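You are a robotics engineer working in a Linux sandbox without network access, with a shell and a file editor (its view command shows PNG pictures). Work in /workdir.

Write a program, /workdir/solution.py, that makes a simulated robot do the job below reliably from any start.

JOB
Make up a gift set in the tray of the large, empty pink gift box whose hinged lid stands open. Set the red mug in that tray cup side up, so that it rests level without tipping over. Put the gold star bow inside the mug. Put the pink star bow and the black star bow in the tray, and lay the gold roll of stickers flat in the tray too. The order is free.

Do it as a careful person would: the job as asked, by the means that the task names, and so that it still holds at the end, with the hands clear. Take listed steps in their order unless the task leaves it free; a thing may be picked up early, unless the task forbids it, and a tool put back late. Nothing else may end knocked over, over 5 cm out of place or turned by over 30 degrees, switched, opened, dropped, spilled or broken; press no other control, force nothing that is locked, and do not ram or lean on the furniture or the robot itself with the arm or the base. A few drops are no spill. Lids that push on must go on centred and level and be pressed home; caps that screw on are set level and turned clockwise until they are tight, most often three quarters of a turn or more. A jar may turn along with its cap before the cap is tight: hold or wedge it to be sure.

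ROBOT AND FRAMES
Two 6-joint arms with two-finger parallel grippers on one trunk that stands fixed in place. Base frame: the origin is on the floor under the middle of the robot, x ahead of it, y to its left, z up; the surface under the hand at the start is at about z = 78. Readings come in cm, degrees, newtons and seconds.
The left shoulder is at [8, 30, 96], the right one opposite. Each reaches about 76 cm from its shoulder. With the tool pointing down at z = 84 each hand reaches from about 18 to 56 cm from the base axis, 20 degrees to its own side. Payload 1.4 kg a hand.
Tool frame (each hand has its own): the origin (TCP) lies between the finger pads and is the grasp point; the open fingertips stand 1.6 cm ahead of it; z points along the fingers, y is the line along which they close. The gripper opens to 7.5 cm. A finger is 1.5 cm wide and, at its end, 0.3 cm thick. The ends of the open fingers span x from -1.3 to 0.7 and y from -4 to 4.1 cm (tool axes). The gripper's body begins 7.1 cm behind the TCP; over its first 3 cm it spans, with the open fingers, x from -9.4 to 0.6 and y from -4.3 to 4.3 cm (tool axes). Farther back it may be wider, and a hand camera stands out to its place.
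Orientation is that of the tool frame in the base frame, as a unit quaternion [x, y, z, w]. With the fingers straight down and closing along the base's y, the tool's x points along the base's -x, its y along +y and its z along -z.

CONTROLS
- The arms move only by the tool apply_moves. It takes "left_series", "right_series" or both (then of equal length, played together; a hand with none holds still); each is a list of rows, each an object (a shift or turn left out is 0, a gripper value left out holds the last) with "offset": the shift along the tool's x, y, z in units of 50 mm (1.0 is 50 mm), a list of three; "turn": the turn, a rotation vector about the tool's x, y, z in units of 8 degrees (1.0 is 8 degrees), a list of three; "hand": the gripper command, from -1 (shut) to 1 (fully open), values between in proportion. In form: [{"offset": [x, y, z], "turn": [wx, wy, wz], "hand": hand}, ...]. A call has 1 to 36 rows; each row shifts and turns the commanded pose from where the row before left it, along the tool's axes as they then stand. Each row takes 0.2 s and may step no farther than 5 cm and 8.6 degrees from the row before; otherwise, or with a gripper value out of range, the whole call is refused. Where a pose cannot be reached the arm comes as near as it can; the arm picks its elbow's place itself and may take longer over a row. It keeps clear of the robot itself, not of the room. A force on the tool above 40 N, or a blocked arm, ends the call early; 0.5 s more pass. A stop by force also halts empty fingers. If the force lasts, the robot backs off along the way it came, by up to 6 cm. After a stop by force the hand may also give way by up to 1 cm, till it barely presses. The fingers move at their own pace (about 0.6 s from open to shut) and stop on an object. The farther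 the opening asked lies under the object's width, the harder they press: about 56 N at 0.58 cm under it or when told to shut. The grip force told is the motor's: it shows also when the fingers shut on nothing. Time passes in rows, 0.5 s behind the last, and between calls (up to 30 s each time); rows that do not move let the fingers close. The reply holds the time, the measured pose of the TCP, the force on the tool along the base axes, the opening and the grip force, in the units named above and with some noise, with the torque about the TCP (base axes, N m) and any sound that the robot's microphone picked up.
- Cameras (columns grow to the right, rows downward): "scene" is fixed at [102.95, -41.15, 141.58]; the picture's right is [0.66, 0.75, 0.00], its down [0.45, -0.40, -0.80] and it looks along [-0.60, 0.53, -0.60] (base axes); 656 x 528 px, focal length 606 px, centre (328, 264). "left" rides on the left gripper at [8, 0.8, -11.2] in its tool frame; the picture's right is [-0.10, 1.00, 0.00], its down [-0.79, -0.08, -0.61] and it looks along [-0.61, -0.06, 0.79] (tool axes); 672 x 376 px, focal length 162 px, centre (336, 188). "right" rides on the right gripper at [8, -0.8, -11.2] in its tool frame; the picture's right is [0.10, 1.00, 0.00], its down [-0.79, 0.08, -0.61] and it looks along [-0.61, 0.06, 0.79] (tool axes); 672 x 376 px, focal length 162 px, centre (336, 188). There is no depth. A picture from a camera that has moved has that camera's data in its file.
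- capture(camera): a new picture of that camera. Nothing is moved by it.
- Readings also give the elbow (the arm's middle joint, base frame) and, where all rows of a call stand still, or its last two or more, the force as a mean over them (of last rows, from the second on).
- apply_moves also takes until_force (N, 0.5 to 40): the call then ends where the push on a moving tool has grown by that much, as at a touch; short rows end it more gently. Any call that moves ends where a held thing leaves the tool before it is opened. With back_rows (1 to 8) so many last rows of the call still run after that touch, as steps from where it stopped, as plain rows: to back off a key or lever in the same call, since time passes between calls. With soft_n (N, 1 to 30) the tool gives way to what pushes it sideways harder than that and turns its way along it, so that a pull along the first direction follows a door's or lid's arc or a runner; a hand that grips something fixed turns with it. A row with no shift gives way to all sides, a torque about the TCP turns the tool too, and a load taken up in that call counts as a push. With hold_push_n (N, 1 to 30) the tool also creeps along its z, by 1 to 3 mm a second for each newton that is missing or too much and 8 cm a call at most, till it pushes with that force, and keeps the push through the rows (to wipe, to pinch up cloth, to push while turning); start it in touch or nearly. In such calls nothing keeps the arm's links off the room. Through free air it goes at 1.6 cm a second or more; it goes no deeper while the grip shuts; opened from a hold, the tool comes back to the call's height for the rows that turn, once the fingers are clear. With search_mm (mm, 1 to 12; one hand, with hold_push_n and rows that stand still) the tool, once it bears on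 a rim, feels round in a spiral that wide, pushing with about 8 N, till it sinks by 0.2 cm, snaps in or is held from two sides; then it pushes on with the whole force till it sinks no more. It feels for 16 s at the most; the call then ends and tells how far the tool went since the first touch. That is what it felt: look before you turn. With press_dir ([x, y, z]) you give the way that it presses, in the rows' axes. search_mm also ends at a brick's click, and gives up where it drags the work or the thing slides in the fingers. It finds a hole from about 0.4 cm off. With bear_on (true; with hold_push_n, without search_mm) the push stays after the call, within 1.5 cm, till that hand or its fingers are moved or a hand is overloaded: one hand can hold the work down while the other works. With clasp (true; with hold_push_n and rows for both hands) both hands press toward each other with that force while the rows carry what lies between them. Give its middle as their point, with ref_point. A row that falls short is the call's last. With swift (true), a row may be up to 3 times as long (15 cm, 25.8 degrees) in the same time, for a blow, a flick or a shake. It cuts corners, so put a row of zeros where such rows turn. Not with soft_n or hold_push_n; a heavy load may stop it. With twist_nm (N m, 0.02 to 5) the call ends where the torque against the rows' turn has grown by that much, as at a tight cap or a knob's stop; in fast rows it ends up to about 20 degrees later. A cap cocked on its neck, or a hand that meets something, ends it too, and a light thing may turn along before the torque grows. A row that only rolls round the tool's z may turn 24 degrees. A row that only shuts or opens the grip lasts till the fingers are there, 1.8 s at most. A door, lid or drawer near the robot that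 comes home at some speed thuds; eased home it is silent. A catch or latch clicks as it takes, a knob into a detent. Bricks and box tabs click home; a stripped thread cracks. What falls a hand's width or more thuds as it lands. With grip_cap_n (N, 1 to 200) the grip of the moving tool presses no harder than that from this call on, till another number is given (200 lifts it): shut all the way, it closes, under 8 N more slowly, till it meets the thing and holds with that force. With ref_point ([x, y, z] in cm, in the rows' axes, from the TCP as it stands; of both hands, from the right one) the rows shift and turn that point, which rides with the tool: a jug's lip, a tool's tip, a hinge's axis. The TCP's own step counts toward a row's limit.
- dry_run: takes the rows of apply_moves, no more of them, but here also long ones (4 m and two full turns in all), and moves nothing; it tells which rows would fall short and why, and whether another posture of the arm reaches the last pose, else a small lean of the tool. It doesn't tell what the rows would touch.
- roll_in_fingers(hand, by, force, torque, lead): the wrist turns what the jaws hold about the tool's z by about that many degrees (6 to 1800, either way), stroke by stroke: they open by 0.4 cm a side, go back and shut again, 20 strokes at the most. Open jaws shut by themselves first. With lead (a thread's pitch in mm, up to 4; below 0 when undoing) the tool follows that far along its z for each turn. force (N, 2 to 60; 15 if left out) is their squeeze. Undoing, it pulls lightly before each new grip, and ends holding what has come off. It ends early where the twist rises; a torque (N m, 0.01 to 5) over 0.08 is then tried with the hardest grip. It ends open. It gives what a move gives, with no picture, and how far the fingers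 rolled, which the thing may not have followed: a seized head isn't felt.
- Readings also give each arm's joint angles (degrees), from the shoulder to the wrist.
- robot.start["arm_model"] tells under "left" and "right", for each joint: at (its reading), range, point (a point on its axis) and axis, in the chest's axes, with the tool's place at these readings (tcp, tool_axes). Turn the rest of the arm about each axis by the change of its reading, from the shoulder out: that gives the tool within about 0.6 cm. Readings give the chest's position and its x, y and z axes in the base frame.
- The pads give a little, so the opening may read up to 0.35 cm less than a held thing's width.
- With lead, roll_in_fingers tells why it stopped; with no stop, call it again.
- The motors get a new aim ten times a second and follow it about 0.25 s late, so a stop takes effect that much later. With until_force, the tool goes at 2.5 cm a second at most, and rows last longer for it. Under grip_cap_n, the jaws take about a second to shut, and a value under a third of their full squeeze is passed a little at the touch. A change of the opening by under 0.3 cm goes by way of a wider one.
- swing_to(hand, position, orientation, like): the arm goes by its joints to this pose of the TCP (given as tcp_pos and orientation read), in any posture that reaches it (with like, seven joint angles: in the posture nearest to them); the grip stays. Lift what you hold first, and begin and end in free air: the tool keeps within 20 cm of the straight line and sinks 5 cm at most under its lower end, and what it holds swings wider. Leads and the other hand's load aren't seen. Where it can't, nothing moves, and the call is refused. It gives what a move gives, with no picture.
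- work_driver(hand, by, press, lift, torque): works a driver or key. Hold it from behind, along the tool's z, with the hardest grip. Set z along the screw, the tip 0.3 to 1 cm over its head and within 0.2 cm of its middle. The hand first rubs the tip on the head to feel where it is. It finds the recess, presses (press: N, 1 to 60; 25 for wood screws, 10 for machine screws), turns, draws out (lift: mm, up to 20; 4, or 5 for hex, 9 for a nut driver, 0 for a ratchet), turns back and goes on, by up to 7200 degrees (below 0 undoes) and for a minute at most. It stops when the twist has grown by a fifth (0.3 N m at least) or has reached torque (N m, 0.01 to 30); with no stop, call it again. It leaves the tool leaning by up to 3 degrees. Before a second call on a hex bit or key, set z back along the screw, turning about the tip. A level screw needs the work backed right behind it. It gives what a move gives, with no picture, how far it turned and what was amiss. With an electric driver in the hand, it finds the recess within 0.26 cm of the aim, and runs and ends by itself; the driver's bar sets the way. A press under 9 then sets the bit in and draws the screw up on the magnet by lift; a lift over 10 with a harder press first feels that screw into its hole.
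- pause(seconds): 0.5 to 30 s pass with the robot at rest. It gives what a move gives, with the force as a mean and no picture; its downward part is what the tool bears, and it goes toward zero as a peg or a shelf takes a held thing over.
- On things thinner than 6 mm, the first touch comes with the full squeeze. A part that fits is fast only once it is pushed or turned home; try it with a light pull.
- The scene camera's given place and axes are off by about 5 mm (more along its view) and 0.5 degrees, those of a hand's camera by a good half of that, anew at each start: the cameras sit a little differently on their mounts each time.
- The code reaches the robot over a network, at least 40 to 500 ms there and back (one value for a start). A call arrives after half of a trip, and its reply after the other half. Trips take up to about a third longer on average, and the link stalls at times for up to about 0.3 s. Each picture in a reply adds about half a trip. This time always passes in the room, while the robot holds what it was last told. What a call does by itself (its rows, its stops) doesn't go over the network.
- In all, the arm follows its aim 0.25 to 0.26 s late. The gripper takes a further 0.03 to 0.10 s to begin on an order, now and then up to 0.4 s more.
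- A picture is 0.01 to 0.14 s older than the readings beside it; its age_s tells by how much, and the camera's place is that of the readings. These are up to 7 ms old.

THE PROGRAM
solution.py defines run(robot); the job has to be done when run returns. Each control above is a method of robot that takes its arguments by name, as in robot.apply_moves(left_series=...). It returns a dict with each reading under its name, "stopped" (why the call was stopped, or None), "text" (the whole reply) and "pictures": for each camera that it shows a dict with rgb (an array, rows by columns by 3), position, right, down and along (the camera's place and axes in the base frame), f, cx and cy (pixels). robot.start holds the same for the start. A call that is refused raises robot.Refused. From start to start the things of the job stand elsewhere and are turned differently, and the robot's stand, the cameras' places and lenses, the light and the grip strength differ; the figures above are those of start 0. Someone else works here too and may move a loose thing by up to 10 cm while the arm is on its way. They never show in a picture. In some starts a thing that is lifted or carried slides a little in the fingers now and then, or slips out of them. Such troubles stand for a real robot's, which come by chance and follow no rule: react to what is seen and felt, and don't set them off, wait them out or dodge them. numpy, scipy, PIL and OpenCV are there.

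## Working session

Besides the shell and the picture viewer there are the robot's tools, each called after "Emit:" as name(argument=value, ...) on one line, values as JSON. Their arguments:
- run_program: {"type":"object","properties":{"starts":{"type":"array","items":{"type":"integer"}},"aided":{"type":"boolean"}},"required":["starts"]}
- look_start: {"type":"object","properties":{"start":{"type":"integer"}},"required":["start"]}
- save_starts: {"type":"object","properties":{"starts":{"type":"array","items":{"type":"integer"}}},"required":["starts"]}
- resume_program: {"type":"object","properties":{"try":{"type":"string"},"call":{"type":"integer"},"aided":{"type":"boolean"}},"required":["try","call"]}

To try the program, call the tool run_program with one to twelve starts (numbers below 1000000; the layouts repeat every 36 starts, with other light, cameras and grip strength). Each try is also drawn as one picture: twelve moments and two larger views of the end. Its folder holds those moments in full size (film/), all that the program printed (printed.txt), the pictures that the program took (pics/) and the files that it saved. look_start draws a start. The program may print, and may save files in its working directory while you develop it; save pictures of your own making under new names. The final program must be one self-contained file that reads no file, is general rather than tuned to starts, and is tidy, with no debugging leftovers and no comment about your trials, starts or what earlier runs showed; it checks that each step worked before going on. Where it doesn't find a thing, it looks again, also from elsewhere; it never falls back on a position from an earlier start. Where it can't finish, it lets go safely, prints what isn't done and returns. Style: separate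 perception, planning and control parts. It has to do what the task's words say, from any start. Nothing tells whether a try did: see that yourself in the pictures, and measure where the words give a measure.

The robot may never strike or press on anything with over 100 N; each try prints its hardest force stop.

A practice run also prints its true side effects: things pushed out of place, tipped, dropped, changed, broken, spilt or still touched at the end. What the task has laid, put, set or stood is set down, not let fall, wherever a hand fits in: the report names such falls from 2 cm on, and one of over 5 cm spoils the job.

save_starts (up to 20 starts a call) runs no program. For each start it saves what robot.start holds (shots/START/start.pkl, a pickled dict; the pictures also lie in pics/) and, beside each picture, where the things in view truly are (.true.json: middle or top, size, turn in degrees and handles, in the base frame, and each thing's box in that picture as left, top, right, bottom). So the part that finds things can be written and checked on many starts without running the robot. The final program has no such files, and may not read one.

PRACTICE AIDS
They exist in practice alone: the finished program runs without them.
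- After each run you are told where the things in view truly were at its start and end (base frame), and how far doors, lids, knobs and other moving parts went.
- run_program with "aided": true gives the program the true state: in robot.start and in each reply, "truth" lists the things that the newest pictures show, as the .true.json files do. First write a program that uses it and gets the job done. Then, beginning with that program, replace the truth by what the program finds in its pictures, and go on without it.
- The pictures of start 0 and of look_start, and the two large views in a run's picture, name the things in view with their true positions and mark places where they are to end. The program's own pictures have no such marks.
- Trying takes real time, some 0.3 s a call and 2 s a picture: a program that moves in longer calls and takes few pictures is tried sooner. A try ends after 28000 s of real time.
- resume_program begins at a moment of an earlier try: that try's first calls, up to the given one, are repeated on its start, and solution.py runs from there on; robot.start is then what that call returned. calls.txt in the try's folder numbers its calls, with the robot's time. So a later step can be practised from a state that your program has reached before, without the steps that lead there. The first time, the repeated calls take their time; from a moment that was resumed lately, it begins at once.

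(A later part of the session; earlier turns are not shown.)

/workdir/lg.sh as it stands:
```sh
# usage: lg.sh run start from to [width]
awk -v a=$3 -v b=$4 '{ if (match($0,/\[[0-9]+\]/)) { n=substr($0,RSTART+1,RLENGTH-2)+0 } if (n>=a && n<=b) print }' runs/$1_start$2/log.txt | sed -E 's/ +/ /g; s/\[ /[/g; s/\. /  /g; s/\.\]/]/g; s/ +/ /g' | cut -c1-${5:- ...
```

```bash
cd /workdir && cat src/p0_head.py src/p3_planning.py
```

```text
"""Make up a gift set: mug, sticker roll and two bows into the tray, the gold bow into the mug.

Parts: geometry, perception, planning, control, and the job that ties them together.
Lengths are in cm and angles in degrees, in the base frame unless said otherwise.
"""
from copy import copy
from dataclasses import dataclass, field, replace

import cv2
import numpy as np
from scipy.ndimage import gaussian_filter1d
from scipy.spatial import ConvexHull
from scipy.spatial.transform import Rotation

TABLE_Z = 78.0
UP = np.array([0.0, 0.0, 1.0])
SIDES = ("left", "right")

# The gift box, in its own frame: x from the front wall to the hinge, y across, z up from the table.
BOX_HALF = np.array([12.58, 17.27])
BOX_FOOT, BOX_HEIGHT = 0.15, 7.0
BOX_WALL = 0.27
TRAY_FLOOR, TRAY_LINING = 0.3, 0.5
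LID_LEAN, LID_LENGTH, LID_FLAP, LID_OVERHANG = 35.2, 25.4, 3.8, 0.1


@dataclass(frozen=True)
class Kind:
    """A round thing of the job."""
    radius: float
    height: float
    reach: float   # from a shoulder, beyond which no hand could take it off the table


BOX, MUG, ROLL = "pink gift box", "red mug", "gold roll of stickers"
GOLD_BOW, PINK_BOW, BLACK_BOW = "gold star bow", "pink star bow", "black star bow"
BOWS = (GOLD_BOW, PINK_BOW, BLACK_BOW)
KINDS = {
    MUG: Kind(3.9, 9.5, 78.0),
    ROLL: Kind(3.2, 3.0, 72.0),
    GOLD_BOW: Kind(2.55, 1.9, 71.0),
    BLACK_BOW: Kind(2.55, 1.9, 71.0),
    PINK_BOW: Kind(2.55, 1.9, 71.0),
}
MUG_WALL = 0.4
# Middle line of the mug's handle: distance from the mug's axis, height over its foot.
HANDLE = np.array([[4.5, 7.9], [5.6, 7.8], [6.6, 7.1], [7.2, 5.8], [7.0, 4.5], [6.3, 3.4], [5.3, 2.7], [4.4, 2.4]])


# ======================================================================================
# Planning
# ======================================================================================

@dataclass(frozen=True)
class Handling:
    """How the fingers take a thing."""
    tip_height: float   # of the fingertips over the thing's foot
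    approach: float     # opening on the way down
    widths: tuple       # openings that tell that it is held
    release: float      # opening to let go
    force: float
    slant: float        # how far off level it may be set down


HANDLING = {
    MUG: Handling(7.0, 3.2, (0.15, 1.8), 2.4, 200.0, 0.0),
    ROLL: Handling(0.9, FULL_OPENING, (5.7, 6.8), FULL_OPENING, 30.0, 15.0),
    **{bow: Handling(0.4, FULL_OPENING, (4.2, 5.5), 6.0, 25.0, 30.0) for bow in BOWS},
}
FINGERTIPS = np.array([[-0.9, 0.0, 1.6], [0.6, 0.0, 1.6]])
TILTS = np.array([-15.0, 0, 10, 20, 25, 30, 35, 40, 45, 50, 55, 60, 65, 70, 75])
YAWS = np.array([-90.0, -60, -40, -20, 0, 20, 40, 60, 90])
TRAVEL_Z = 91.5
TRAIL = 2.5   # by which the hand may hang under its aim while it rises or draws back
MUG_SLANT = 9.0   # from which the mug rights itself, if it has swung in the fingers and cannot be set down level
STOP_COST = 1.5
ROOMY = 8.0
# Heights over the tray's floor at which a small thing may be let go where the hand cannot get lower, and their costs.
DROPS, DROP_COSTS = (0.0, 1.0, 1.65, 3.0), (0.0, 0.9, 2.2, 16.0)


@dataclass
class Grip:
    """A thing in the fingers."""
    name: str
    side: str
    pose: Pose   # of the thing, in the tool frame
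    rim: int     # which side of the mug is pinched

    def spheres(self):
        kind = KINDS[self.name]
        rings = [at_height((kind.radius - 0.9) * RIM[::9], z) for z in np.arange(0.9, kind.height, 3.8)]
        return np.column_stack([self.pose.outward(np.vstack(rings)), np.full(8 * len(rings), 0.9)])


@dataclass
class Move:
    """One hand takes one thing to a place in the tray, on the table or over the mug."""
    name: str
    side: str
    axes: np.ndarray   # of the tool as it takes the thing
    rim: int
    goal: str
    wish: Pose         # of the thing as it is set down
    cost: float


# ---- Room and reach ------------------------------------------------------------------

def room(world, points, ignore=()):
    """The distance from points to the nearest thing, wall or part of the robot's stand, up to ROOMY."""
    posts = POSTS + [(pose.p, KINDS[name].radius, pose.p[2] + KINDS[name].height)
                     for name, pose in world.things.items() if name not in ignore]
    if MUG in world.things and "handle" not in ignore:
        bearings = world.handle_bearings()
        bearings = bearings[np.unique(np.linspace(0, len(bearings) - 1, 8).astype(int))]
        on_handle = world.things[MUG].outward(handle_points(bearings)[:, :4].reshape(-1, 3))
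        posts += [(point, 0.6, point[2] + 0.6) for point in on_handle]
    flat = points.reshape(-1, 3)
    x, y, z = np.ascontiguousarray(flat.T, np.float32)
    distance = np.full(len(flat), ROOMY)

    def near(low, high):
        low, high = np.float32(low - ROOMY), np.float32(high + ROOMY)
        return np.flatnonzero((z < high[2]) & (x > low[0]) & (x < high[0]) & (y > low[1]) & (y < high[1]))

    for frame, half in world.slabs():
        extent = np.abs(frame.R) @ half
        index = near(frame.p - extent, frame.p + extent)
        distance[index] = np.minimum(distance[index], slab_distance(flat[index], frame, half))
    for foot, radius, top in posts:
        index = near(foot - radius, at_height(foot + radius, top))
        distance[index] = np.minimum(distance[index], post_distance(flat[index], foot, radius, top))
    return distance.reshape(points.shape[:-1])


def clearance(world, poses, spheres, ignore=()):
    """The least gap round spheres that ride on the tool. The table counts for those behind the fingers."""
    centres = poses.outward(spheres[:, :3])
    gap = room(world, centres, ignore)
    gap = np.where(spheres[:, 2] < -5.0, np.minimum(gap, centres[..., 2] - TABLE_Z - 0.3), gap)
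    return (gap - spheres[:, 3]).min(-1)


def gap_cost(gap):
    return np.where(gap < 0.1, np.inf, 3.0 * ramp(gap, 2.2, 0.4) ** 2 + 20.0 * ramp(gap, 0.5, 0.1))


def reach_cost(calibration, poses):
    joints, spare = inverse_kinematics(calibration.side, calibration.read(poses))
    margin = np.minimum(joints - JOINT_LOW, JOINT_HIGH - joints).min(-1)
    cost = 1.5 * ramp(spare, 3.2, 0.6) ** 2 + 5.0 * ramp(spare, 0.8, LEAST_SPARE) + ramp(margin, 10.0, 0.0) ** 2
    return np.where((spare < LEAST_SPARE) | (margin < 0.0), np.inf, cost)


# ---- Poses at a thing ----------------------------------------------------------------

def rim_sides(name):
    return np.array([1, -1] if name == MUG else [0])


def rim_depths():
    """For each of TILTS, how deep the fingers can straddle the mug's wall before the inner one meets the rim."""
    z = np.linspace(FINGER[0, 0], -4.0, 57)
    edges = np.vstack([np.column_stack([np.interp(-z, -FINGER[:, 0], FINGER[:, k]), 0 * z, z]) for k in (1, 2)])
    ahead, _, height = np.moveaxis(tool_axes(0.0, TILTS) @ (edges - GRIP_POINT).T, 1, 0)
    return np.where(np.abs(ahead) > 2.6, height - height.min(1, keepdims=True), np.inf).min(1)


RIM_DEPTHS = rim_depths()


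def tip_height(name, axes):
    """Of the fingertips over the foot of a thing that they hold."""
    if name != MUG:
        return HANDLING[name].tip_height
    tilt = np.degrees(np.arctan2(-axes[..., 2, 0], -axes[..., 2, 2]))
    return np.maximum(HANDLING[MUG].tip_height, KINDS[MUG].height - np.interp(tilt, TILTS, RIM_DEPTHS))


def grasp_pose(name, foot, axes, rim):
    """The tool with these axes about a thing that stands on `foot`; the mug is pinched at its rim."""
    beside = (KINDS[MUG].radius - MUG_WALL / 2) * np.asarray(rim)[..., None] * axes[..., 1]
    height = foot[..., 2] + tip_height(name, axes) - (axes[..., 2, :] @ FINGERTIPS.T).min(-1)
    return Pose(at_height(foot + beside - axes @ GRIP_POINT, height), axes)


def first_grip(name, side, tool, pose, rim):
    """The grip on a thing that stands at `pose`, once the pads have squared it between them."""
    held = Pose(tool.p, tool_axes(*tool_angles(tool.R)[:2])).inverse() @ pose
    held.p[1] = -rim * (KINDS[MUG].radius - MUG_WALL / 2)
    return Grip(name, side, held, rim)


def setting_pose(world, grip, foot, axes):
    """The tool with these axes where the held thing's foot is at `foot`, or as low as the ground allows."""
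    kind = KINDS[grip.name]
    lowest = (np.vstack([grip.pose.outward(kind.radius * RIM), FINGERTIPS]) @ axes[2]).min()
    height = max(foot[2] - axes[2] @ grip.pose.p, world.on_ground(foot)[2] - lowest)
    return Pose(at_height(foot - axes @ grip.pose.outward(UP * min(kind.height / 2, 1.5)), height), axes)


def levelled(axes, grip):
    """The nearest axes of the tool at which the held thing is upright."""
    up = axes @ grip.pose.R[:, 2]
    return from_vector(unit(np.cross(up, UP)) * np.degrees(np.arccos(np.clip(up[2], -1, 1)))) @ axes


def hover(name, pose):
    """Straight over a grasp, with the fingertips just clear of the thing's top."""
    return pose.shifted(UP * (KINDS[name].height - tip_height(name, pose.R) + 1.3))


def above(world, calibration, name, poses, feet):
    """Where the tool comes down from: high enough to look, and to lift a thing over the tray's wall.

    Near the end of the arm's reach, that is a little closer to the shoulder for small things.
    """
    rise = np.where(world.in_tray(feet) & (feet[..., 2] < TABLE_Z + 2), BOX_HEIGHT + 1.8, 3.0)
    tops = Pose(at_height(poses.p, np.maximum(poses.p[..., 2] + rise, TRAVEL_Z)), poses.R)
    if name == MUG:
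        return tops
    joints, spare = inverse_kinematics(calibration.side, calibration.read(tops))
    pull = np.clip(3.0 - spare, 0.0, 0.3 * (tops.p[..., 2] - poses.p[..., 2]))
    return tops.shifted(-pull[..., None] * heading(joints[..., 0]))


def rate_poses(world, calibration, name, feet, opening, ignore):
    """The cost of having the tool at a thing on each of `feet`, indexed [foot, yaw, tilt, rim side].

    The tool's yaw is counted from the arm's own bearing to the thing.
    """
    side, rims = calibration.side, rim_sides(name)
    cost = np.full((len(feet), len(YAWS), len(TILTS), len(rims)), np.inf)
    farthest = 52.0 + 26.0 * np.sin(np.radians(TILTS)) * np.cos(np.radians(YAWS[:, None])) + 3.0 * (name == MUG)
    index = np.nonzero((apart(feet, SWING_AXIS[side])[:, None, None, None] < farthest[..., None]) & (cost > 0))
    feet, yaw, tilt = feet[index[0]], YAWS[index[1]], TILTS[index[2]]
    poses = grasp_pose(name, feet, tool_axes(bearing(feet - SWING_AXIS[side]) + yaw, tilt), rims[index[3]])
    total = ((tilt - 20) / 40) ** 2 + 0.6 * (yaw / 60) ** 2
    if name == MUG:
        total += np.where(world.in_tray(feet), 4.0, 1.5) * (np.maximum(2.2 - RIM_DEPTHS[index[2]], 0.0) / 1.1) ** 3
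    tops = above(world, calibration, name, poses, feet)
    total += np.maximum(reach_cost(calibration, poses), reach_cost(calibration, tops))
    alive = np.isfinite(total)
    total[alive] += gap_cost(clearance(world, poses[alive], gripper_spheres(opening), ignore))
    alive = np.isfinite(total) & ~world.in_tray(feet) & (feet[:, 2] < TABLE_Z + 2)
    if name != MUG and alive.any():
        swept = grid((-1.0, 0.5), np.linspace(-1, 1, 17) * (FULL_OPENING / 2 + 0.4), (1.4,))
        swept = swept[np.abs(swept[:, 1]) > KINDS[name].radius]
        total[alive] += 2.0 * world.clutter_at(poses[alive].outward(swept)).mean(-1)
    cost[index] = total
    return cost


def grasp_cost(world, calibration, name, pose):
    gap = clearance(world, pose, gripper_spheres(HANDLING[name].approach), (name,))
    return reach_cost(calibration, pose) + gap_cost(gap)


def option_axes(side, foot, yaw, tilt):
    """The tool's axes for indices of `rate_poses`."""
    return tool_axes(bearing(foot - SWING_AXIS[side]) + YAWS[yaw], TILTS[tilt])


def slanted(name, held):
    """The costs of holding a thing at each tilt, if it need not stay quite level."""
    slant = np.abs(TILTS - TILTS[:, None]) / (HANDLING[name].slant + 1.0)
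    return (held[:, :, None] + np.where(slant > 1, np.inf, slant ** 2)[..., None]).min(1)


def only(shape, *index):
    """Costs that allow just one choice."""
    costs = np.full(shape, np.inf)
    costs[index] = 0.0
    return costs


class Places:
    """The ways in which one hand can take a thing from each of several spots, or set it down there.

    Costs of its standing are indexed [spot, turn] and costs of its being held [turn, tilt, rim side];
    the turn of a held thing counts from the tool's yaw. Only the mug, with its handle, has more than one turn.
    """

    def __init__(self, world, calibration, name, spots, goal=None):
        self.name, self.side, self.spots = name, calibration.side, spots
        self.turns = np.arange(len(RIM) if name == MUG else 1)
        self.yaws = self.turn_of(bearing(spots - SWING_AXIS[self.side])[:, None] + YAWS)
        self.standing = np.zeros((len(spots), len(self.turns)))
        self.holding = np.zeros((len(self.turns), 1, len(rim_sides(name))))
        if goal is None:
            self.cost = rate_poses(world, calibration, name, spots, HANDLING[name].approach, (name,))
            axes = tool_axes(bearing(spots[0] - SWING_AXIS[self.side]) + YAWS[:, None], TILTS)
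            for missed in world.missed_axes(name):
                self.cost += 5.0 * ramp((axes * missed).sum((-2, -1)), 2.5, 3.0)[..., None]
            return
        ignore = (name, MUG, "handle") if MUG in (name, goal) else (name,)
        self.cost = rate_poses(world, calibration, name, spots, HANDLING[name].release, ignore)
        if goal != MUG:
            gap = room(world, spots + UP, ignore) - KINDS[name].radius
            drop = np.interp(spots[:, 2] - world.on_ground(spots)[:, 2], DROPS, DROP_COSTS)
            self.standing += (gap_cost(gap - 0.2) + drop)[:, None]
        if name == MUG:
            handles = bearing(RIM)[:, None] + world.handle_bearings()
            gaps = room(world, spots[:, None, None] + handle_points(bearing(RIM))[:, [2, 3, 5]], ignore).min(-1)
            self.standing += gap_cost(gaps[:, self.turn_of(handles)].min(-1) - 1.0)
            from_pinch = np.abs(wrap(handles[..., None] - 90.0 * rim_sides(name))).min(1)
            self.holding += np.where(from_pinch < 50.0, np.inf, 0.0)[:, None] if goal == TABLE else 0.0

    def turn_of(self, degrees):
        return np.rint(np.asarray(degrees) * len(RIM) / 360.0).astype(int) % len(self.turns)

    def to_hand(self, standing):
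        """The least costs of being held, given those of standing here."""
        turns = (self.turns + self.yaws[..., None]) % len(self.turns)
        ways = np.take_along_axis((standing + self.standing)[:, None], turns, 2)
        return (ways[..., None, None] + self.cost[:, :, None]).min((0, 1))

    def from_hand(self, held):
        """The least costs of standing here, given those of being held."""
        ways = held[(self.turns - self.yaws[..., None]) % len(self.turns)]
        return (ways + self.cost[:, :, None]).min((1, 3, 4)) + self.standing

    def hand_spheres(self, spot):
        """The room that the hand takes at these spots, in its best pose there."""
        yaw, tilt, rim = np.unravel_index(self.cost[spot].reshape(len(spot), -1).argmin(1), self.cost.shape[1:])
        feet, spheres = self.spots[spot], gripper_spheres(HANDLING[self.name].release)
        poses = grasp_pose(self.name, feet, option_axes(self.side, feet, yaw, tilt), rim_sides(self.name)[rim])
        return np.dstack([poses.outward(spheres[:, :3]), np.tile(spheres[:, 3], (len(spot), 1))])


# ---- Choosing moves ------------------------------------------------------------------

def goal_spots(world, name, goal):
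    """Places for a thing's foot: over the mug's mouth, on the tray's floor or on bare table."""
    radius = KINDS[name].radius
    if goal == MUG:
        return world.things[MUG].outward(UP * KINDS[MUG].height)[None]
    if goal == TRAY:
        limits = BOX_HALF - BOX_WALL - radius - 0.9
        spots = grid(*(np.linspace(-limit, limit, int(limit / 0.7) + 1) for limit in limits))
        spots = world.box.outward(at_height(spots, TRAY_FLOOR))
        far = from_shoulders(spots) > 57.0
        return np.vstack([spots] + [spots[far] + drop * UP for drop in DROPS[1:] if name != MUG])
    spots = at_height(grid(np.arange(24.0, 66.0, 3.0), np.arange(-51.0, 52.0, 3.0)), TABLE_Z)
    size = 2 * int((radius + 2.0) / CELL) + 1
    near = cv2.dilate(world.clutter, cv2.getStructuringElement(cv2.MORPH_ELLIPSE, (size, size)))
    free = (world.clutter_at(spots, near) < 0.3) & world.surely_table(spots) & ~world.in_tray(spots)
    return spots[free & (room(world, spots + UP, (name,)) > radius + 2.0)]


class Routes:
    """The best ways of bringing a thing to each spot where it may end.

    A way is one move, or more with stops on the table, where the hand or the grip changes.
    """

    def __init__(self, world, calibrations, name, stop_cost):
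        self.name, self.thing = name, world.things[name]
        self.goal = MUG if name == GOLD_BOW else TRAY
        spots, stops = goal_spots(world, name, self.goal), goal_spots(world, name, TABLE)
        self.picks = [Places(world, calibration, name, self.thing.p[None]) for calibration in calibrations]
        self.ends = [Places(world, calibration, name, spots, self.goal) for calibration in calibrations]
        start = only(self.picks[0].standing.shape, 0, self.picks[0].turn_of(bearing(self.thing.R[:, 0])))
        held = [slanted(name, pick.to_hand(start)) for pick in self.picks]
        totals = [self._arrive(self.ends, held).min(-1)]
        if len(stops) and totals[0].min() > 0.5 + stop_cost:
            self.halts = [Places(world, calibration, name, stops, TABLE) for calibration in calibrations]
            self.first_stop = self._arrive(self.halts, held).min(0)
            for _ in range(2):
                standing = self._arrive(self.halts, held).min(0) + stop_cost
                held = [slanted(name, halt.to_hand(standing) + halt.holding) for halt in self.halts]
                totals.append(self._arrive(self.ends, held).min(-1))
        totals = np.vstack(totals)
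        order = np.argsort(totals.min(0))[:300]
        self.index = order[np.isfinite(totals.min(0)[order])]
        self.spots, self.costs = spots[self.index], totals.min(0)[self.index]
        self.stops, self.hands = np.divmod(totals.argmin(0)[self.index], len(calibrations))

    @staticmethod
    def _arrive(places, held):
        return np.array([place.from_hand(costs) for place, costs in zip(places, held)])

    def hand_spheres(self):
        return np.array([end.hand_spheres(self.index) for end in self.ends])[self.hands, np.arange(len(self.index))]

    def first_move(self, choice):
        """The move that begins the way to one of the spots."""
        name, goal, places = self.name, self.goal, self.ends
        ahead = only(places[0].standing.shape, self.index[choice])
        for _ in range(self.stops[choice]):
            held = [slanted(name, place.to_hand(ahead)) + halt.holding for place, halt in zip(places, self.halts)]
            goal, places, ahead = TABLE, self.halts, self._arrive(self.halts, held).min(0)
        if goal == TABLE:
            ahead = only(ahead.shape, *np.unravel_index((self.first_stop + ahead).argmin(), ahead.shape))
        spot, facing = np.unravel_index(ahead.argmin(), ahead.shape)
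        now = self.picks[0].turn_of(bearing(self.thing.R[:, 0]))
        costs = np.array([pick.cost[0] + slanted(name, place.to_hand(ahead))[(now - pick.yaws[0]) % len(pick.turns)]
                          for pick, place in zip(self.picks, places)])
        hand, yaw, tilt, rim = np.unravel_index(costs.argmin(), costs.shape)
        side = self.picks[hand].side
        return Move(name, side, option_axes(side, self.thing.p, yaw, tilt), rim_sides(name)[rim], goal,
                    Pose(places[hand].spots[spot], turn(2, bearing(RIM[facing]))), self.costs[choice])


def share_tray(routes):
    """Gives each thing, in the order of their coming, a spot of its own; returns the move for the first."""
    chosen, totals = np.zeros((1, 0), int), np.zeros(1)
    for count, route in enumerate(routes):
        hands = route.hand_spheres()
        cost = totals[:, None] + route.costs + 0.05 * route.costs ** 2
        for k, other in enumerate(routes[:count]):
            kind, taken = KINDS[other.name], np.unique(chosen[:, k])
            crowding = np.zeros((len(other.spots), len(route.spots)))
            for index, foot in zip(taken, other.spots[taken]):
                between = apart(foot, route.spots) - KINDS[route.name].radius - kind.radius - 0.5
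                beside = post_distance(hands[..., :3], foot, kind.radius, TABLE_Z + TRAY_FLOOR + kind.height)
                crowding[index] = gap_cost(np.minimum(between, (beside - hands[..., 3]).min(1) - 0.3))
            cost += np.minimum(crowding, 60.0)[chosen[:, k]]
        best = np.argsort(cost, axis=None)[:20000]
        earlier, spot = np.unravel_index(best, cost.shape)
        chosen, totals = np.column_stack([chosen[earlier], spot]), cost.ravel()[best]
    return routes[0].first_move(chosen[0, 0])


def hemmed_in(world, calibrations, name):
    """Whether a thing would be much easier to take with the others gone."""
    foot, opening = world.things[name].p[None], HANDLING[name].approach
    now, alone = (min(rate_poses(world, calibration, name, foot, opening, ignore).min() for calibration in calibrations)
                  for ignore in ((name,), (*KINDS, "handle") if name != MUG else tuple(KINDS)))
    return now > alone + 2.0


def plan_move(world, calibrations):
    """The next move, with the things taken in their order as far as they can be moved well; or None."""
    names, routes = [name for name in world.undone() if name in world.things], []
    for name in sorted(names, key=lambda name: hemmed_in(world, calibrations, name)):
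        if name == GOLD_BOW and (routes or MUG not in world.things):
            continue
        route = Routes(world, calibrations, name, STOP_COST * 3 ** world.stops_made[name])
        if len(route.spots) and name == GOLD_BOW:
            return route.first_move(0)
        if len(route.spots):
            routes.append(route)
    return share_tray(routes) if routes else None


def plan_landing(world, calibration, grip, tool, goal, wish):
    """The foot's place and the tool's pose for setting down what is held, near the pose `wish`; or None."""
    name, spots = grip.name, goal_spots(world, grip.name, goal)
    if goal != MUG and wish is not None:
        spots = np.vstack([wish.p, spots])
    if not len(spots):
        return None
    places = Places(world, calibration, name, spots, goal)
    level = levelled(tool.R, grip)
    level_yaw, level_tilt, _ = tool_angles(level)
    yaws = bearing(spots - SWING_AXIS[places.side])[:, None] + YAWS
    facing = bearing(level @ grip.pose.R[:, 0]) - level_yaw + yaws
    cost = np.take_along_axis(places.standing, places.turn_of(facing), 1)
    if wish is None:
        cost += 0.1 * apart(spots, tool.p)[:, None]
    else:
        cost += 2.0 * length(spots - wish.p)[:, None]
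        if name == MUG and goal == TABLE:
            cost += (wrap(facing - bearing(wish.R[:, 0])) / 15.0) ** 2
    if name == MUG:
        tilts = np.clip(level_tilt, TILTS - 2.5, TILTS + 2.5)
        slants = np.where(np.abs(tilts - level_tilt) > MUG_SLANT, np.inf, np.abs(tilts - level_tilt))
    else:
        tilts = TILTS
        slants = slanted(name, only((1, len(TILTS), 1), 0, np.abs(TILTS - level_tilt).argmin()))[0, :, 0]
    cost = cost[..., None] + slants + places.cost[..., list(rim_sides(name)).index(grip.rim)]
    spot, yaw, tilt = np.unravel_index(cost.argmin(), cost.shape)
    if not np.isfinite(cost[spot, yaw, tilt]):
        return None
    return spots[spot], setting_pose(world, grip, spots[spot], tool_axes(yaws[spot, yaw], tilts[tilt]))


# ---- Ways through the air ------------------------------------------------------------

def within_reach(side, poses):
    """The poses, drawn toward the shoulder as far as is needed to reach them."""
    for _ in range(3):
        joints, spare = inverse_kinematics(side, poses)
        poses = poses.shifted(heading(joints[..., 0]) * np.minimum(spare - LEAST_SPARE - 0.01, 0.0)[..., None])
    return poses


def plan_travel(world, calibration, start, goal, spheres):
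    """A way from one raised pose to another that swings round the shoulder and rises as it must; or None.

    It keeps its distance also where the hand hangs under it, and all the more the farther it is from its ends.
    """
    side, axis = calibration.side, SWING_AXIS[calibration.side]
    ends = []
    for pose in (start, goal):
        swing, (yaw, tilt, bank) = bearing(pose.p - axis), tool_angles(pose.R)
        ends.append([swing, apart(pose.p, axis), pose.p[2], wrap(yaw - swing), tilt, bank])
    progress = np.linspace(0.0, 1.0, 61)
    best, best_cost = None, np.inf
    for height, ease, pull in grid((0.0, 95.0, 98.0, 101.0), (0.1, 0.35), (0.0, 6.0, -6.0)):
        middle = np.minimum(ramp(progress, 0.0, ease), ramp(progress, 1.0, 1.0 - ease))
        along = ramp(progress, 0.1, 0.9) if height and ease < 0.2 else progress
        swing, radius, z, yaw, tilt, bank = (ends[0] + along[:, None] * np.subtract(ends[1], ends[0])).T
        z = z + middle * np.maximum(height - z, 0.0)
        radius = radius - pull * np.sin(np.pi * along)
        path = Pose(at_height(axis + radius[:, None] * heading(swing), z), tool_axes(swing + yaw, tilt, bank))
        read = within_reach(side, calibration.read(path))
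        path = Pose(read.p + calibration.shift, path.R)
        gap, low = (clearance(world, path.shifted(-drop * UP), spheres, (world.held,)) for drop in (0.0, TRAIL))
        if gap.min() < min(0.5, gap[0] - 0.1, gap[-1] - 0.1):
            continue
        gap = np.minimum(gap, low)
        wanted = np.minimum(gap[0] + 0.3 * apart(path.p, start.p), gap[-1] + 0.3 * apart(path.p, goal.p))
        cost = (10.0 * (np.minimum(wanted, 2.0) - gap).max() + 10.0 * (ramp(gap, 3.0, 0.0) ** 2).mean()
                + np.minimum(reach_cost(calibration, path[4:-4]), 20.0).mean()
                + 0.02 * length(np.diff(path.p, axis=0)).sum())
        if cost < best_cost:
            best, best_cost = path, cost
    return best


def plan_journey(world, calibration, start, goal, spheres):
    """One free way to a raised pose, or two by way of a pose high in front of the shoulder; or none."""
    path = plan_travel(world, calibration, start, goal, spheres)
    if path is not None:
        return [path]
    via = raised_pose(calibration.side, 0.0, 36.0, 0.0, tool_angles(start.R)[1]).shifted(4.0 * UP)
    paths = [plan_travel(world, calibration, *ends, spheres) for ends in ((start, via), (via, goal))]
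    return [] if any(path is None for path in paths) else paths


def outward(side, swing):
    """A swing counted away from the robot's middle, as a bearing."""
    return swing if side == "left" else -swing


def raised_pose(side, swing, radius, yaw, tilt):
    """The hand well over all things, at a bearing and a distance from its shoulder."""
    return Pose(at_height(SWING_AXIS[side] + radius * heading(swing), 97.0), tool_axes(swing + yaw, tilt))


def plan_viewpoint(world, calibration, point, most_slant):
    """The cost and the pose of having the hand's camera look down on a point."""
    swing = bearing(point - SWING_AXIS[calibration.side])
    ahead, z, yaw, tilt = grid(np.arange(-24.0, 1.0, 2.0), np.arange(92.0, 117.0, 4.0), YAWS, TILTS).T
    axes = tool_axes(swing + yaw, tilt)
    places = point + ahead[:, None] * heading(swing) - axes @ calibration.mount.p
    poses = Pose(at_height(places, z), axes)
    eyes = poses @ calibration.mount
    sight = point - eyes.p
    local = unit(np.einsum("nij,ni->nj", eyes.R, sight))
    slant = np.degrees(np.arctan2(length(sight[:, :2]), -sight[:, 2]))
    cost = (slant / 12) ** 2 + ((sight[:, 2] + 22.0) / 10) ** 2
    cost[(local[:, 1] > -0.2) | (local[:, 2] < 0.74) | (slant > most_slant)] = np.inf
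    cost += reach_cost(calibration, poses) + 0.5 * (yaw / 60) ** 2
    alive = np.isfinite(cost)
    if alive.any():
        cost[alive] += gap_cost(clearance(world, poses[alive], gripper_spheres(FULL_OPENING)) - 2.0)
    return cost.min(), poses[cost.argmin()]
```

```bash
cd /workdir && cat src/p4_control.py src/p5_job.py
```

```text
# ======================================================================================
# Control
# ======================================================================================

ROW_SHIFT, ROW_TURN, ROWS_PER_CALL = 5.0, 8.0, 36   # the units and the limit of apply_moves
FREE_PACE, LADEN_PACE, FINE_PACE = 4.0, 2.5, 1.2    # cm a row
TURN_PACE, BEND_PACE = 6.5, 5.0                     # degrees a row, of the tool and of the elbow
LEAST_LEVER = 7.0                                   # damps corrections that the joints have little lever for
MUG_SAG = 0.00062                                   # radians that a joint gives for each cm of the mug's lever


class Setback(Exception):
    """A step did not go as planned."""


class Arm:
    """Moves one hand to true poses, as far as its calibration knows them."""

    def __init__(self, robot, side):
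        self.robot, self.side = robot, side
        self._take(robot.start)
        self.aim = self.command = self.read   # the command is the aim, raised against the sag of a load
        self.adrift = False                   # whether the robot's own commanded pose may differ from ours
        self.clenched = self.bears_mug = False
        self.told_mount = self.read.inverse() @ camera_pose(robot.start["pictures"][side])
        self.calibration = Calibration(side, self.told_mount)
        self.mount_fitted = False
        self.bearing_looks = 0

    @property
    def pose(self):
        return self.calibration.true(self.read)

    def holds(self, name):
        low, high = HANDLING[name].widths
        return self.clenched and low < self.opening < high

    def view(self, picture=None):
        """What the hand's camera sees, with the gripper masked."""
        view = View(picture or self.robot.capture(camera=self.side)["pictures"][self.side])
        self.read = view.eye @ self.told_mount.inverse()
        if not self.mount_fitted and self.opening > FULL_OPENING - 0.2:
            mount = fit_mount(view, self.read, self.opening)
            if mount is not None:
                self.calibration.mount, self.mount_fitted = mount, True
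        view.eye = self.pose @ self.calibration.mount
        view.block_gripper(self.pose, self.opening, 2 if self.mount_fitted else 6)
        return view

    def follow(self, path, pace):
        """Runs along a dense path through free air."""
        if self.adrift:
            self._anchor()
        path = self.calibration.read(path)
        corners = [self.aim]
        for k in range(len(path.p)):
            if k == len(path.p) - 1 or self._steps(corners[-1], path[k + 1], pace) > 1:
                corners.append(path[k])
        self._run(corners[1:], pace)
        self._anchor()

    def go(self, target, pace=LADEN_PACE, slack=0.0):
        """Goes straight to a pose, unless it is within `slack` of it as seen from above."""
        if apart(target.p, self.pose.p) >= slack:
            self._run([self.calibration.read(target)], pace)

    def settle(self, target, tolerance=0.15):
        """Takes out what friction and sag leave between the hand and a pose close by."""
        for _ in range(4):
            error = target.p - self.pose.p
            if length(error * (1.0, 1.0, 0.3)) < tolerance:
                return
            self._nudge(error * (1.0, 1.0, 0.7))

    def lower(self, target):
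        """Goes down to a pose in short steps, stopping where it meets something; tells the height left."""
        friction = 0.7 + 0.02 * apart(target.p, SWING_AXIS[self.side]) + 0.5 * self.bears_mug
        for _ in range(20):
            error = target.p - self.pose.p
            if error[2] > -0.12 or self.read.p[2] - self.aim.p[2] > friction:
                break
            self._nudge(at_height(0.7 * error * (np.abs(error) > 0.08), 0.0), min(-error[2], 1.0))
        return self.pose.p[2] - target.p[2]

    def rest_mug(self):
        """Stops bearing the mug's weight, so that the ground takes it."""
        self.bears_mug = False
        self._run([Pose(at_height(self.aim.p, self.read.p[2] - 0.6), self.aim.R)], FINE_PACE / 2)

    def open(self, width):
        self.clenched = False
        self._call([{"hand": 2 * width / FULL_OPENING - 1}], grip_cap_n=200)

    def shut(self, force):
        self.clenched = True
        self._call([{"hand": -1.0}], grip_cap_n=force)
        for _ in range(3):
            before = self.opening
            self._call([{}])
            if abs(self.opening - before) < 0.08:
                return

    def _nudge(self, shift, drop=0.0):
        """Shifts the aim by the three big joints alone, which does not stir up the wrist's friction, and lowers it."""
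        joints = inverse_kinematics(self.side, self.aim)[0]
        axes = np.array([UP, *[heading(joints[0] + 90.0)] * 2])
        sweeps = np.cross(axes, self.aim.p - [SWING_AXIS[self.side], *arm_points(self.side, joints)[:2]])
        turns = np.linalg.solve(sweeps @ sweeps.T + LEAST_LEVER ** 2 * np.eye(3), sweeps @ shift)
        tipping = from_vector(np.degrees(turns @ axes))
        self._run([Pose(self.aim.p + turns @ sweeps - drop * UP, tipping @ self.aim.R)], FINE_PACE)

    def _steps(self, first, last, pace):
        bend = inverse_kinematics(self.side, last)[0][2] - inverse_kinematics(self.side, first)[0][2]
        return max(length(last.p - first.p) / pace, length(to_vector(first.R.T @ last.R)) / TURN_PACE,
                   abs(bend) / BEND_PACE)

    def _command_for(self, aim):
        """The pose to ask for: raised against the mug's weight, and within reach."""
        if self.bears_mug:
            levers = aim.p - arm_points(self.side, inverse_kinematics(self.side, aim)[0])[:3]
            lifts = MUG_SAG * np.cross(levers, UP)
            aim = Pose(aim.p + np.cross(lifts, levers).sum(0), from_vector(np.degrees(lifts.sum(0))) @ aim.R)
        return within_reach(self.side, aim)

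    def _anchor(self):
        """Makes the robot's commanded pose and ours the same again."""
        orientation = Rotation.from_matrix(self.command.R).as_quat().tolist()
        try:
            self._take(self.robot.swing_to(hand=self.side, position=self.command.p.tolist(),
                                           orientation=orientation, like=self.joints))
            self.adrift = False
        except self.robot.Refused:
            self.adrift = True

    def _run(self, aims, pace):
        rows, last = [], self.command
        for corner in map(self._command_for, aims):
            count = max(int(np.ceil(self._steps(last, corner, pace) - 0.05)), 1)
            shift, spin = (corner.p - last.p) / count, to_vector(last.R.T @ corner.R) / count
            for _ in range(count):
                rows.append({"offset": (shift @ last.R / ROW_SHIFT).tolist(), "turn": (spin / ROW_TURN).tolist()})
                last = Pose(last.p + shift, last.R @ from_vector(spin))
        self.aim, self.command = aims[-1], last
        for first in range(0, len(rows), ROWS_PER_CALL):
            if not self._call(rows[first:first + ROWS_PER_CALL]):
                break

    def _call(self, rows, **options):
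        """Sends rows; tells whether all were within reach."""
        try:
            reply = self.robot.apply_moves(**{f"{self.side}_series": rows}, **options)
            self._take(reply)
            trouble, short = reply["stopped"], any("out of reach" in key for key in reply)
        except self.robot.Refused as refusal:
            trouble, short = str(refusal), True
        if trouble or short:
            self.bears_mug &= self.holds(MUG)
            self.aim, self.command, self.adrift = self.read, self._command_for(self.read), True
        if trouble:
            raise Setback(f"the {self.side} arm was stopped: {trouble}")
        return not short

    def _take(self, reply):
        side = self.side
        self.read = Pose(np.array(reply[f"{side}_tcp_pos"], float),
                         Rotation.from_quat(reply[f"{side}_orientation"]).as_matrix())
        self.joints = list(reply[f"{side}_joint angles"])
        self.opening = reply[f"{side}_grip_width"]


# ======================================================================================
# The job
# ======================================================================================

MOST_STEPS = 36
MOST_SEARCHES = 4
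MOST_MISSES = 3
DEEP_PINCH = 0.53   # the opening from which the pads lie well along the curve of the mug's wall
PARKING_SWINGS = (45.0, 80.0)
BEARING_LOOKS = ((0.0, 0.0), (-20.0, 35.0), (20.0, -35.0))   # swing from the box's bearing, yaw
LOOKOUTS = [(swing, radius) for radius in (30.0, 46.0) for swing in (-15.0, -55.0, 25.0)]


class Job:
    def __init__(self, robot):
        self.robot = robot
        self.world = World()
        self.arms = {side: Arm(robot, side) for side in SIDES}
        self.grip = None
        self.searches = 0

    def run(self):
        pictures = self.robot.start["pictures"]
        self.look_from_afar(pictures["scene"])
        for side, arm in self.arms.items():
            self.look(arm, pictures[side])
        for _ in range(MOST_STEPS):
            try:
                if not self.step():
                    break
            except Setback as setback:
                print("Setback:", setback)
                self.recover()
        for arm in self.arms.values():
            self.attempt(self.park, arm)
        undone = self.world.undone()
        print("Not done: " + ", ".join(undone) if undone else "The gift set is made up.")

    def step(self):
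        """Does the next thing that is due; tells whether there is any use in going on."""
        world = self.world
        if not world.undone():
            self.inspect()
            return bool(world.undone())
        if world.missing() and self.searches == 0:
            self.search()
        move = None
        if world.box is not None:
            for arm in self.arms.values():
                self.find_bearings(arm)
            move = plan_move(world, [arm.calibration for arm in self.arms.values()])
        if move is None:
            world.drop_look_alikes()
            self.search()
            return self.searches <= MOST_SEARCHES
        arm = self.arms[move.side]
        self.make_way(arm)
        self.pick(arm, move)
        self.set_down(arm, move.goal, move.wish)
        self.look_from_afar()
        if move.goal == MUG:
            self.look_into_mug()
        return True

    @staticmethod
    def attempt(action, *arguments):
        """Tells whether an action that the job can do without went through."""
        try:
            action(*arguments)
        except Setback as setback:
            print("Setback:", setback)
            return False
        return True

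    # ---- Looking ---------------------------------------------------------------------

    def look_from_afar(self, picture=None):
        view = View(picture or self.robot.capture(camera="scene")["pictures"]["scene"])
        for side, arm in self.arms.items():
            view.block_arm(side, arm.pose, arm.opening)
        self.world.locate_box(view)
        if self.world.box is not None:
            self.world.observe(view, from_hand=False)

    def look(self, arm, picture=None):
        """Looks with a hand's camera; tells whether the box was seen where it is known to be.

        A hand that could not be calibrated on the box is only trusted about what lies right before it.
        """
        world, view = self.world, arm.view(picture)
        if self.grip is not None:
            self.grip.pose = held_pose(view, self.grip.name, arm.pose, self.grip.pose)
        if world.box is None:
            world.locate_box(view)
        sure = world.box is not None and calibrate(view, world.box, arm.calibration, arm.read)
        if arm.calibration.known:
            world.observe(view, from_hand=True)
        elif world.box is not None and arm.bearing_looks == len(BEARING_LOOKS):
            view.height_doubt, view.reach = 1.5, 21.0
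            world.observe(view, from_hand=True)
        return sure

    def find_bearings(self, arm):
        """Shows the box and the open fingers to the hand's camera until both have been fitted."""
        toward = np.clip(bearing(self.world.box.p - SWING_AXIS[arm.side]), -35.0, 35.0)
        for swing, yaw in BEARING_LOOKS[arm.bearing_looks:]:
            if arm.calibration.known and arm.mount_fitted:
                return
            arm.bearing_looks += 1
            self.visit(arm, raised_pose(arm.side, toward + swing, 42.0, yaw, 35.0))

    def visit(self, arm, pose):
        """Looks from a pose, if the hand can get there."""
        self.make_way(arm)
        if pose is not None and self.attempt(self.travel, arm, pose):
            self.look(arm)

    def clear_view(self, swing):
        for arm in self.arms.values():
            self.attempt(self.park, arm, swing)
        self.look_from_afar()

    def search(self):
        """Looks for what is missing: from afar with the arms drawn aside, then all over with the hands."""
        self.searches += 1
        for swing in PARKING_SWINGS:
            self.clear_view(swing)
            if not self.world.missing():
                return
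        if GOLD_BOW in self.world.missing():
            self.look_into_mug()
        for side, arm in self.arms.items():
            for swing, radius in LOOKOUTS:
                if self.world.missing():
                    self.visit(arm, raised_pose(side, outward(side, swing), radius, 0.0, radius - 30.0))

    def look_at(self, point, most_slant):
        """Looks down on a point with the hand that gets the better view of it."""
        views = [plan_viewpoint(self.world, arm.calibration, point, most_slant) for arm in self.arms.values()]
        best = int(np.argmin([cost for cost, _ in views]))
        if np.isfinite(views[best][0]):
            self.visit(self.arms[SIDES[best]], views[best][1])

    def look_into_mug(self):
        if MUG in self.world.things and not self.world.bow_seen_in_mug:
            self.look_at(self.world.things[MUG].p + 2.0 * UP, 25.0)

    def inspect(self):
        """Checks that all is where it belongs, with the hands clear."""
        world = self.world
        self.look_into_mug()
        self.clear_view(PARKING_SWINGS[0])
        for name in list(world.unseen):
            if name in world.unseen and name in world.things:
                self.look_at(world.things[name].p, 50.0)

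    # ---- Moving ----------------------------------------------------------------------

    def travel(self, arm, goal):
        spheres = gripper_spheres(arm.opening)
        if self.grip is not None:
            spheres = np.vstack([spheres, self.grip.spheres()])
        paths = plan_journey(self.world, arm.calibration, arm.calibration.true(arm.aim), goal, spheres)
        if not paths:
            raise Setback(f"no free way for the {arm.side} hand")
        for path in paths:
            arm.follow(path, FREE_PACE if self.grip is None else LADEN_PACE)

    def park(self, arm, swing=PARKING_SWINGS[0]):
        goal = raised_pose(arm.side, outward(arm.side, swing), 36.0, 0.0, 20.0)
        if length(goal.p - arm.pose.p) > 5.0:
            self.travel(arm, goal)

    def make_way(self, arm):
        for other in self.arms.values():
            if other is not arm:
                self.park(other)

    def pick(self, arm, move):
        world, name = self.world, move.name
        planned = world.things[name].p
        most_cost = 4.0 + grasp_cost(world, arm.calibration, name, grasp_pose(name, planned, move.axes, move.rim))

        def grasp():
            if name not in world.things or apart(world.things[name].p, planned) > SLACK:
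                raise Setback(f"the {name} is not where it was")
            pose = grasp_pose(name, world.things[name].p, move.axes, move.rim)
            if not grasp_cost(world, arm.calibration, name, pose) < most_cost:
                raise Setback(f"the {name} needs another grasp")
            return pose

        world.expect_miss(name, move.axes)
        arm.open(HANDLING[name].approach)
        self.travel(arm, above(world, arm.calibration, name, grasp(), planned))
        self.look(arm)
        top = above(world, arm.calibration, name, grasp(), planned)
        arm.go(top, slack=1.0)
        arm.go(hover(name, grasp()))
        for _ in range(3):
            self.look(arm)
            off = apart(grasp().p, arm.pose.p)
            arm.settle(hover(name, grasp()))
            if off < 0.7:
                break
        self.close_on(arm, name, grasp())
        self.grip, arm.bears_mug = first_grip(name, arm.side, arm.pose, world.take(name), move.rim), name == MUG
        pinch = arm.opening
        for pose, pace in ((hover(name, Pose(arm.pose.p, move.axes)), FINE_PACE), (top.shifted(TRAIL * UP), LADEN_PACE)):
            arm.go(pose, pace)
            self.check_grip(arm)
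            if arm.opening < min(DEEP_PINCH, pinch - 0.15):
                self.look(arm)
                raise Setback(f"the {name} has slid in the fingers")

    @staticmethod
    def close_on(arm, name, pose):
        """Lowers the fingers and shuts them. A pinch that only gets the edge of the mug's rim is made again, deeper."""
        for deeper in (0.0, 0.4, 0.8):
            if deeper:
                arm.open(HANDLING[name].approach)
            if arm.lower(pose.shifted(-deeper * UP)) > 0.8 + deeper:
                raise Setback(f"the fingers met something over the {name}")
            arm.shut(HANDLING[name].force)
            if name != MUG or arm.opening > DEEP_PINCH:
                break
        if not arm.holds(name):
            raise Setback(f"the fingers did not get the {name}")

    def check_grip(self, arm):
        if not arm.holds(self.grip.name):
            raise Setback(f"the {self.grip.name} slipped out")

    def set_down(self, arm, goal, wish):
        world, grip, name = self.world, self.grip, self.grip.name

        def landing():
            self.check_grip(arm)
            if goal == MUG and MUG not in world.things:
                raise Setback(f"the {MUG} is not where it was")
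            found = plan_landing(world, arm.calibration, grip, arm.pose, goal, wish)
            if found is None:
                raise Setback(f"no place for the {name}")
            return found

        def approach(spot, pose):
            self.travel(arm, above(world, arm.calibration, name, pose, spot))
            if not self.look(arm) and goal == TRAY:
                self.look_from_afar()
                self.look(arm)

        if name == MUG:
            self.look(arm)
        spot, first = landing()
        approach(spot, first)
        wish = wish or Pose(spot, first.R @ grip.pose.R)
        spot, pose = landing()
        if apart(pose.p, first.p) > 2.0 or length(to_vector(pose.R.T @ first.R)) > 12.0:
            approach(spot, pose)
        top = above(world, arm.calibration, name, pose, spot)
        arm.go(top, slack=0.7)
        if goal == MUG:
            arm.go(pose.shifted(2.0 * UP))
            self.look(arm)
            spot = landing()[0]
        pose = setting_pose(world, grip, spot, pose.R)
        arm.go(pose.shifted(2.0 * UP))
        arm.settle(pose.shifted(2.0 * UP), 0.15 if goal == MUG else 0.25)
        self.check_grip(arm)
        if arm.lower(pose) > (1.2 if goal == TRAY else 1.5):
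            raise Setback(f"the {name} met something on its way down")
        self.let_go(arm, goal)
        arm.go(top.shifted(TRAIL * UP))
        self.look(arm)

    def let_go(self, arm, goal):
        if arm.bears_mug:
            arm.rest_mug()
        name, placed = self.grip.name, arm.pose @ self.grip.pose
        arm.open(HANDLING[name].release)
        self.grip = None
        self.world.put(name, placed, goal)
        arm.go(hover(name, arm.pose), FINE_PACE)

    def recover(self):
        """Gets both hands empty and clear of things, and sees how things stand."""
        for arm in self.arms.values():
            if self.grip is not None and self.grip.side == arm.side:
                self.attempt(self.unload, arm)
            elif arm.clenched:
                self.attempt(arm.open, min(arm.opening + 2.0, FULL_OPENING))
            self.attempt(self.rise, arm)
        self.world.drop_phantoms(MOST_MISSES)
        self.look_from_afar()

    def rise(self, arm):
        if arm.pose.p[2] < TRAVEL_Z:
            arm.go(Pose(at_height(arm.pose.p, TRAVEL_Z + TRAIL), arm.pose.R))

    def unload(self, arm):
        """Sets what is held down where it is, if it has not left its place or cannot be brought to bare table."""
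        world, grip = self.world, self.grip
        if arm.holds(grip.name) and apart((arm.pose @ grip.pose).p, world.taken_from[-1]) > 3.0:
            self.attempt(self.rise, arm)
            self.attempt(self.set_down, arm, TABLE, None)
        if self.grip is not None and arm.holds(grip.name):
            foot = world.on_ground((arm.pose @ grip.pose).p)
            pose = setting_pose(world, grip, foot, levelled(arm.pose.R, grip))
            self.attempt(arm.go, pose.shifted(2.0 * UP), FINE_PACE)
            self.attempt(arm.lower, pose)
            self.let_go(arm, TABLE)
        elif self.grip is not None:
            world.lose(grip.name, arm.pose.p)
            self.grip, arm.bears_mug, self.searches = None, False, 0


def run(robot):
    Job(robot).run()
```

```bash
cd /workdir && ./lg.sh 034 303 100 130 260; ls runs/034_start303 runs/034_start303/film
```

```text
 [100] t170.1 r rows 1 at [47.62 -48.71 96.31] [-25 15 0] lag [-0.14 0.07 -0.63] [0.1 0 1.3 -0.8 -0.3 0 ] F [-6 3 -5] w 5.88 g 0.0 
 [101] t174.7 r rows 18 at [36.58 -24.6 90.88] [50 33 1] lag [-0.44 -0.37 -0.62] [-0.2 1 -0.1 1.2 -0.9 -0.2] F [6 1 0] w 5.89 g 0.1 
LOOK [103] right True twist [1.5 0.5 -1.5] shift [0.43 -0.12 -0.48] | h48
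 truth mug[35.9 -25.7 85.8]tilt17<tool [3.4 0.1 3.5]> star[56.3 -16.7 78.9] star[37.3 -23.4 78.9] seal[48 -51.8 79.5]
PRINT Setback: the black star bow is not where it was
RECOVER ['gold roll of stickers', 'pink star bow', 'black star bow', 'red mug'] set()
 [104] t178.1 r rows 2 at [35.94 -25.2 92.9 ] [49 31 2] lag [-0.67 -0.16 -1.1 ] [-0 1.2 0.8 0.6 -0.4 -0 ] F [-1 -1 -7] w 5.89 g 0.0 
LOOK [105] scene None | red mu[30.5 -31.7] h36
 truth mug[35 -25.8 88.2]tilt19 star[56.3 -16.7 78.9] star[37.3 -23.4 78.9] seal[48 -51.8 79.5]
PICK red mug right [56 60 -0] rim -1 -> tray [75.45 -38.96 78.3 ] cost 4.9
 [106] t181.6 r rows 1 at [36.36 -25.18 93.66] [49 32 1] lag [-0.25 -0.14 -0.34] [-0.1 0.4 0.1 0.5 -0.3 -0.1] F [1 -0 -2] w 3.2 g 0.1 ('heard', 'thud')
 [107] t183.9 r rows 5 at [33.14 -34.53 91.42] [56 59 -0] lag [-0.02 -0.24 -0.08] [-0.2 0.1 -0.2 0.1 -0.6 0.1] F [1 1 2] w 3.2 g 0.1 
LOOK [109] right True twist [1.1 0.3 -1.6] shift [0.54 0.54 -0.06] | red mu[30.5 -31.7] h36
 truth mug[-29.6 -77.8 3.1]tilt89 star[56.3 -16.7 78.9] star[37.4 -23.4 78.9] seal[48 -51.8 79.5]
 [110] t186.8 r rows 1 at [33.35 -34.21 90.23] [56 59 -0] lag [0.2 0.08 0.11] [0.8 -0.5 -0.2 -0.7 -0.6 -1.6] F [2 -1 2] w 3.2 g 0.1 
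LOOK [111] right True twist [1.4 0.4 -1.2] shift [0.62 0.54 -0.04] | red mu[30.5 -31.7] h36
 truth mug[-29.6 -77.8 3.1]tilt89 star[56.3 -16.7 78.9] star[37.4 -23.4 78.9] seal[48 -51.8 79.5]
 [112] t188.8 r rows 1 at [33.25 -34.41 90.01] [55 60 0] lag [0.28 0.08 0.03] [0.8 -0 -0.3 -0.6 -0.4 -0.8] F [1 -4 0] w 3.2 g 0.1 
 settled 1 err [-0.09 0.12 0.11] rot 0.4
 [113] t189.9 r rows 1 at [33.12 -34.44 89.07] [55 60 1] lag [0.21 -0.03 0.1 ] [0.4 -0.2 -0.3 -0.4 -0.3 -0.8] F [0 1 2] w 3.2 g 0.0 
 [114] t190.9 r rows 1 at [33.1 -34.37 88.1 ] [56 60 0] lag [0.19 -0.05 0.13] [0.4 -0.6 -0 -0.7 -0.3 -1 ] F [2 -0 1] w 3.2 g 0.0 
 [115] t192.2 r rows 1 at [33.02 -34.28 87.24] [56 60 0] lag [0.11 0.04 0.22] [0.4 -0.8 0 -0.3 -0.3 -0.8] F [1 -1 1] w 3.2 g 0.0 
 lowered 3 err [0.14 -0.01 -0.09] rot 0.4
 [116] t193.4 r rows 1 at [32.93 -34.36 87.1 ] [55 60 1] lag [0.02 -0.04 0.08] [0.1 -0.4 -0 -0.1 -0.4 -0.3] F [0 1 1] w 0.0 g 44.2 
 [117] t194.4 r rows 1 at [32.93 -34.36 87.1 ] [55 60 1] lag [0.02 -0.04 0.08] [0.2 -0.5 0 -0.1 -0.4 -0.4] F [0 0 1] w 0.0 g 44.2 
 [118] t195.6 r rows 1 at [32.94 -34.34 87.11] [55 60 0] lag [0.03 -0.02 0.09] [0.1 -0.5 0.1 -0.2 -0.3 -0.3] F [0 -0 1] w 3.19 g 0.1 
 [119] t196.7 r rows 1 at [33.2 -34.46 86.79] [56 60 -1] lag [0.15 -0.14 0.11] [0.1 -0.7 0.2 -0.9 -0.3 -0.7] F [-0 3 1] w 3.19 g 0.0 
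 lowered 1 err [-0.04 0.17 -0.04] rot 0.5
 [120] t197.9 r rows 1 at [33.13 -34.4 86.77] [56 60 -0] lag [0.08 -0.08 0.09] [0.1 -0.6 0.2 -0.6 -0.3 -0.4] F [-1 -0 0] w 0.01 g 44.3 
 [121] t198.9 r rows 1 at [33.13 -34.4 86.76] [56 60 -0] lag [0.08 -0.08 0.08] [0.1 -0.5 0.2 -0.6 -0.3 -0.4] F [-1 1 1] w 0.01 g 44.7 
 [122] t200.1 r rows 1 at [33.1 -34.37 86.76] [56 60 0] lag [0.05 -0.05 0.08] [0.2 -0.6 0.2 -0.5 -0.3 -0.7] F [-1 0 1] w 3.23 g 0.2 
 [123] t201.1 r rows 1 at [33.18 -34.48 86.39] [56 60 -0] lag [0.13 -0.16 0.12] [0 -0.5 -0 -0.5 -0.3 -0.6] F [-1 3 2] w 3.23 g 0.0 
 lowered 1 err [-0.02 0.19 -0.04] rot 0.4
 [124] t202.3 r rows 1 at [33.19 -34.39 86.4 ] [56 60 0] lag [0.14 -0.07 0.13] [0.3 -0.5 -0 -0.5 -0.3 -0.8] F [-0 -1 2] w 0.0 g 44.9 
 [125] t203.4 r rows 1 at [33.19 -34.39 86.4 ] [56 60 0] lag [0.14 -0.07 0.13] [0.3 -0.5 -0 -0.5 -0.3 -0.8] F [-1 1 2] w 0.0 g 44.6 
PRINT Setback: the fingers did not get the red mug
RECOVER ['gold roll of stickers', 'pink star bow', 'black star bow'] set()
 [126] t204.7 r rows 1 at [33.18 -34.38 86.36] [55 60 0] lag [0.13 -0.06 0.09] [0.2 -0.4 -0 -0.5 -0.3 -0.9] F [-1 2 2] w 2.02 g 0.0 
 [127] t206.4 r rows 4 at [33.22 -34.34 93.56] [54 60 2] lag [0.04 0.04 -0.44] [0.1 0.9 0.2 -0.5 -0 -0.1] F [0 0 -2] w 2.02 g 0.2 
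LOOK [128] scene None | h36
 truth mug[-29.6 -77.8 3.1]tilt89 star[56.3 -16.7 78.9] star[37.4 -23.4 78.9] seal[48 -51.8 79.5]
SEARCH ['gold roll of stickers', 'pink star bow', 'black star bow', 'red mug'] set()
 [129] t212.3 r rows 20 at [31.55 -55.3 97.09] [-44 20 0] lag [0.09 0.16 0.09] [0.2 -0.4 0.4 -0.3 0.2 0.5] F [0 2 -0] w 2.02 g 0.1 
runs/034_start303:
calls.txt
film
film.png
log.txt
pics
printed.txt
solution.py
states.pkl

runs/034_start303/film:
00_0s.png
01_36s.png
02_76s.png
03_104s.png
04_160s.png
05_214s.png
06_333s.png
07_392s.png
08_514s.png
09_558s.png
10_614s.png
11_690s.png
```

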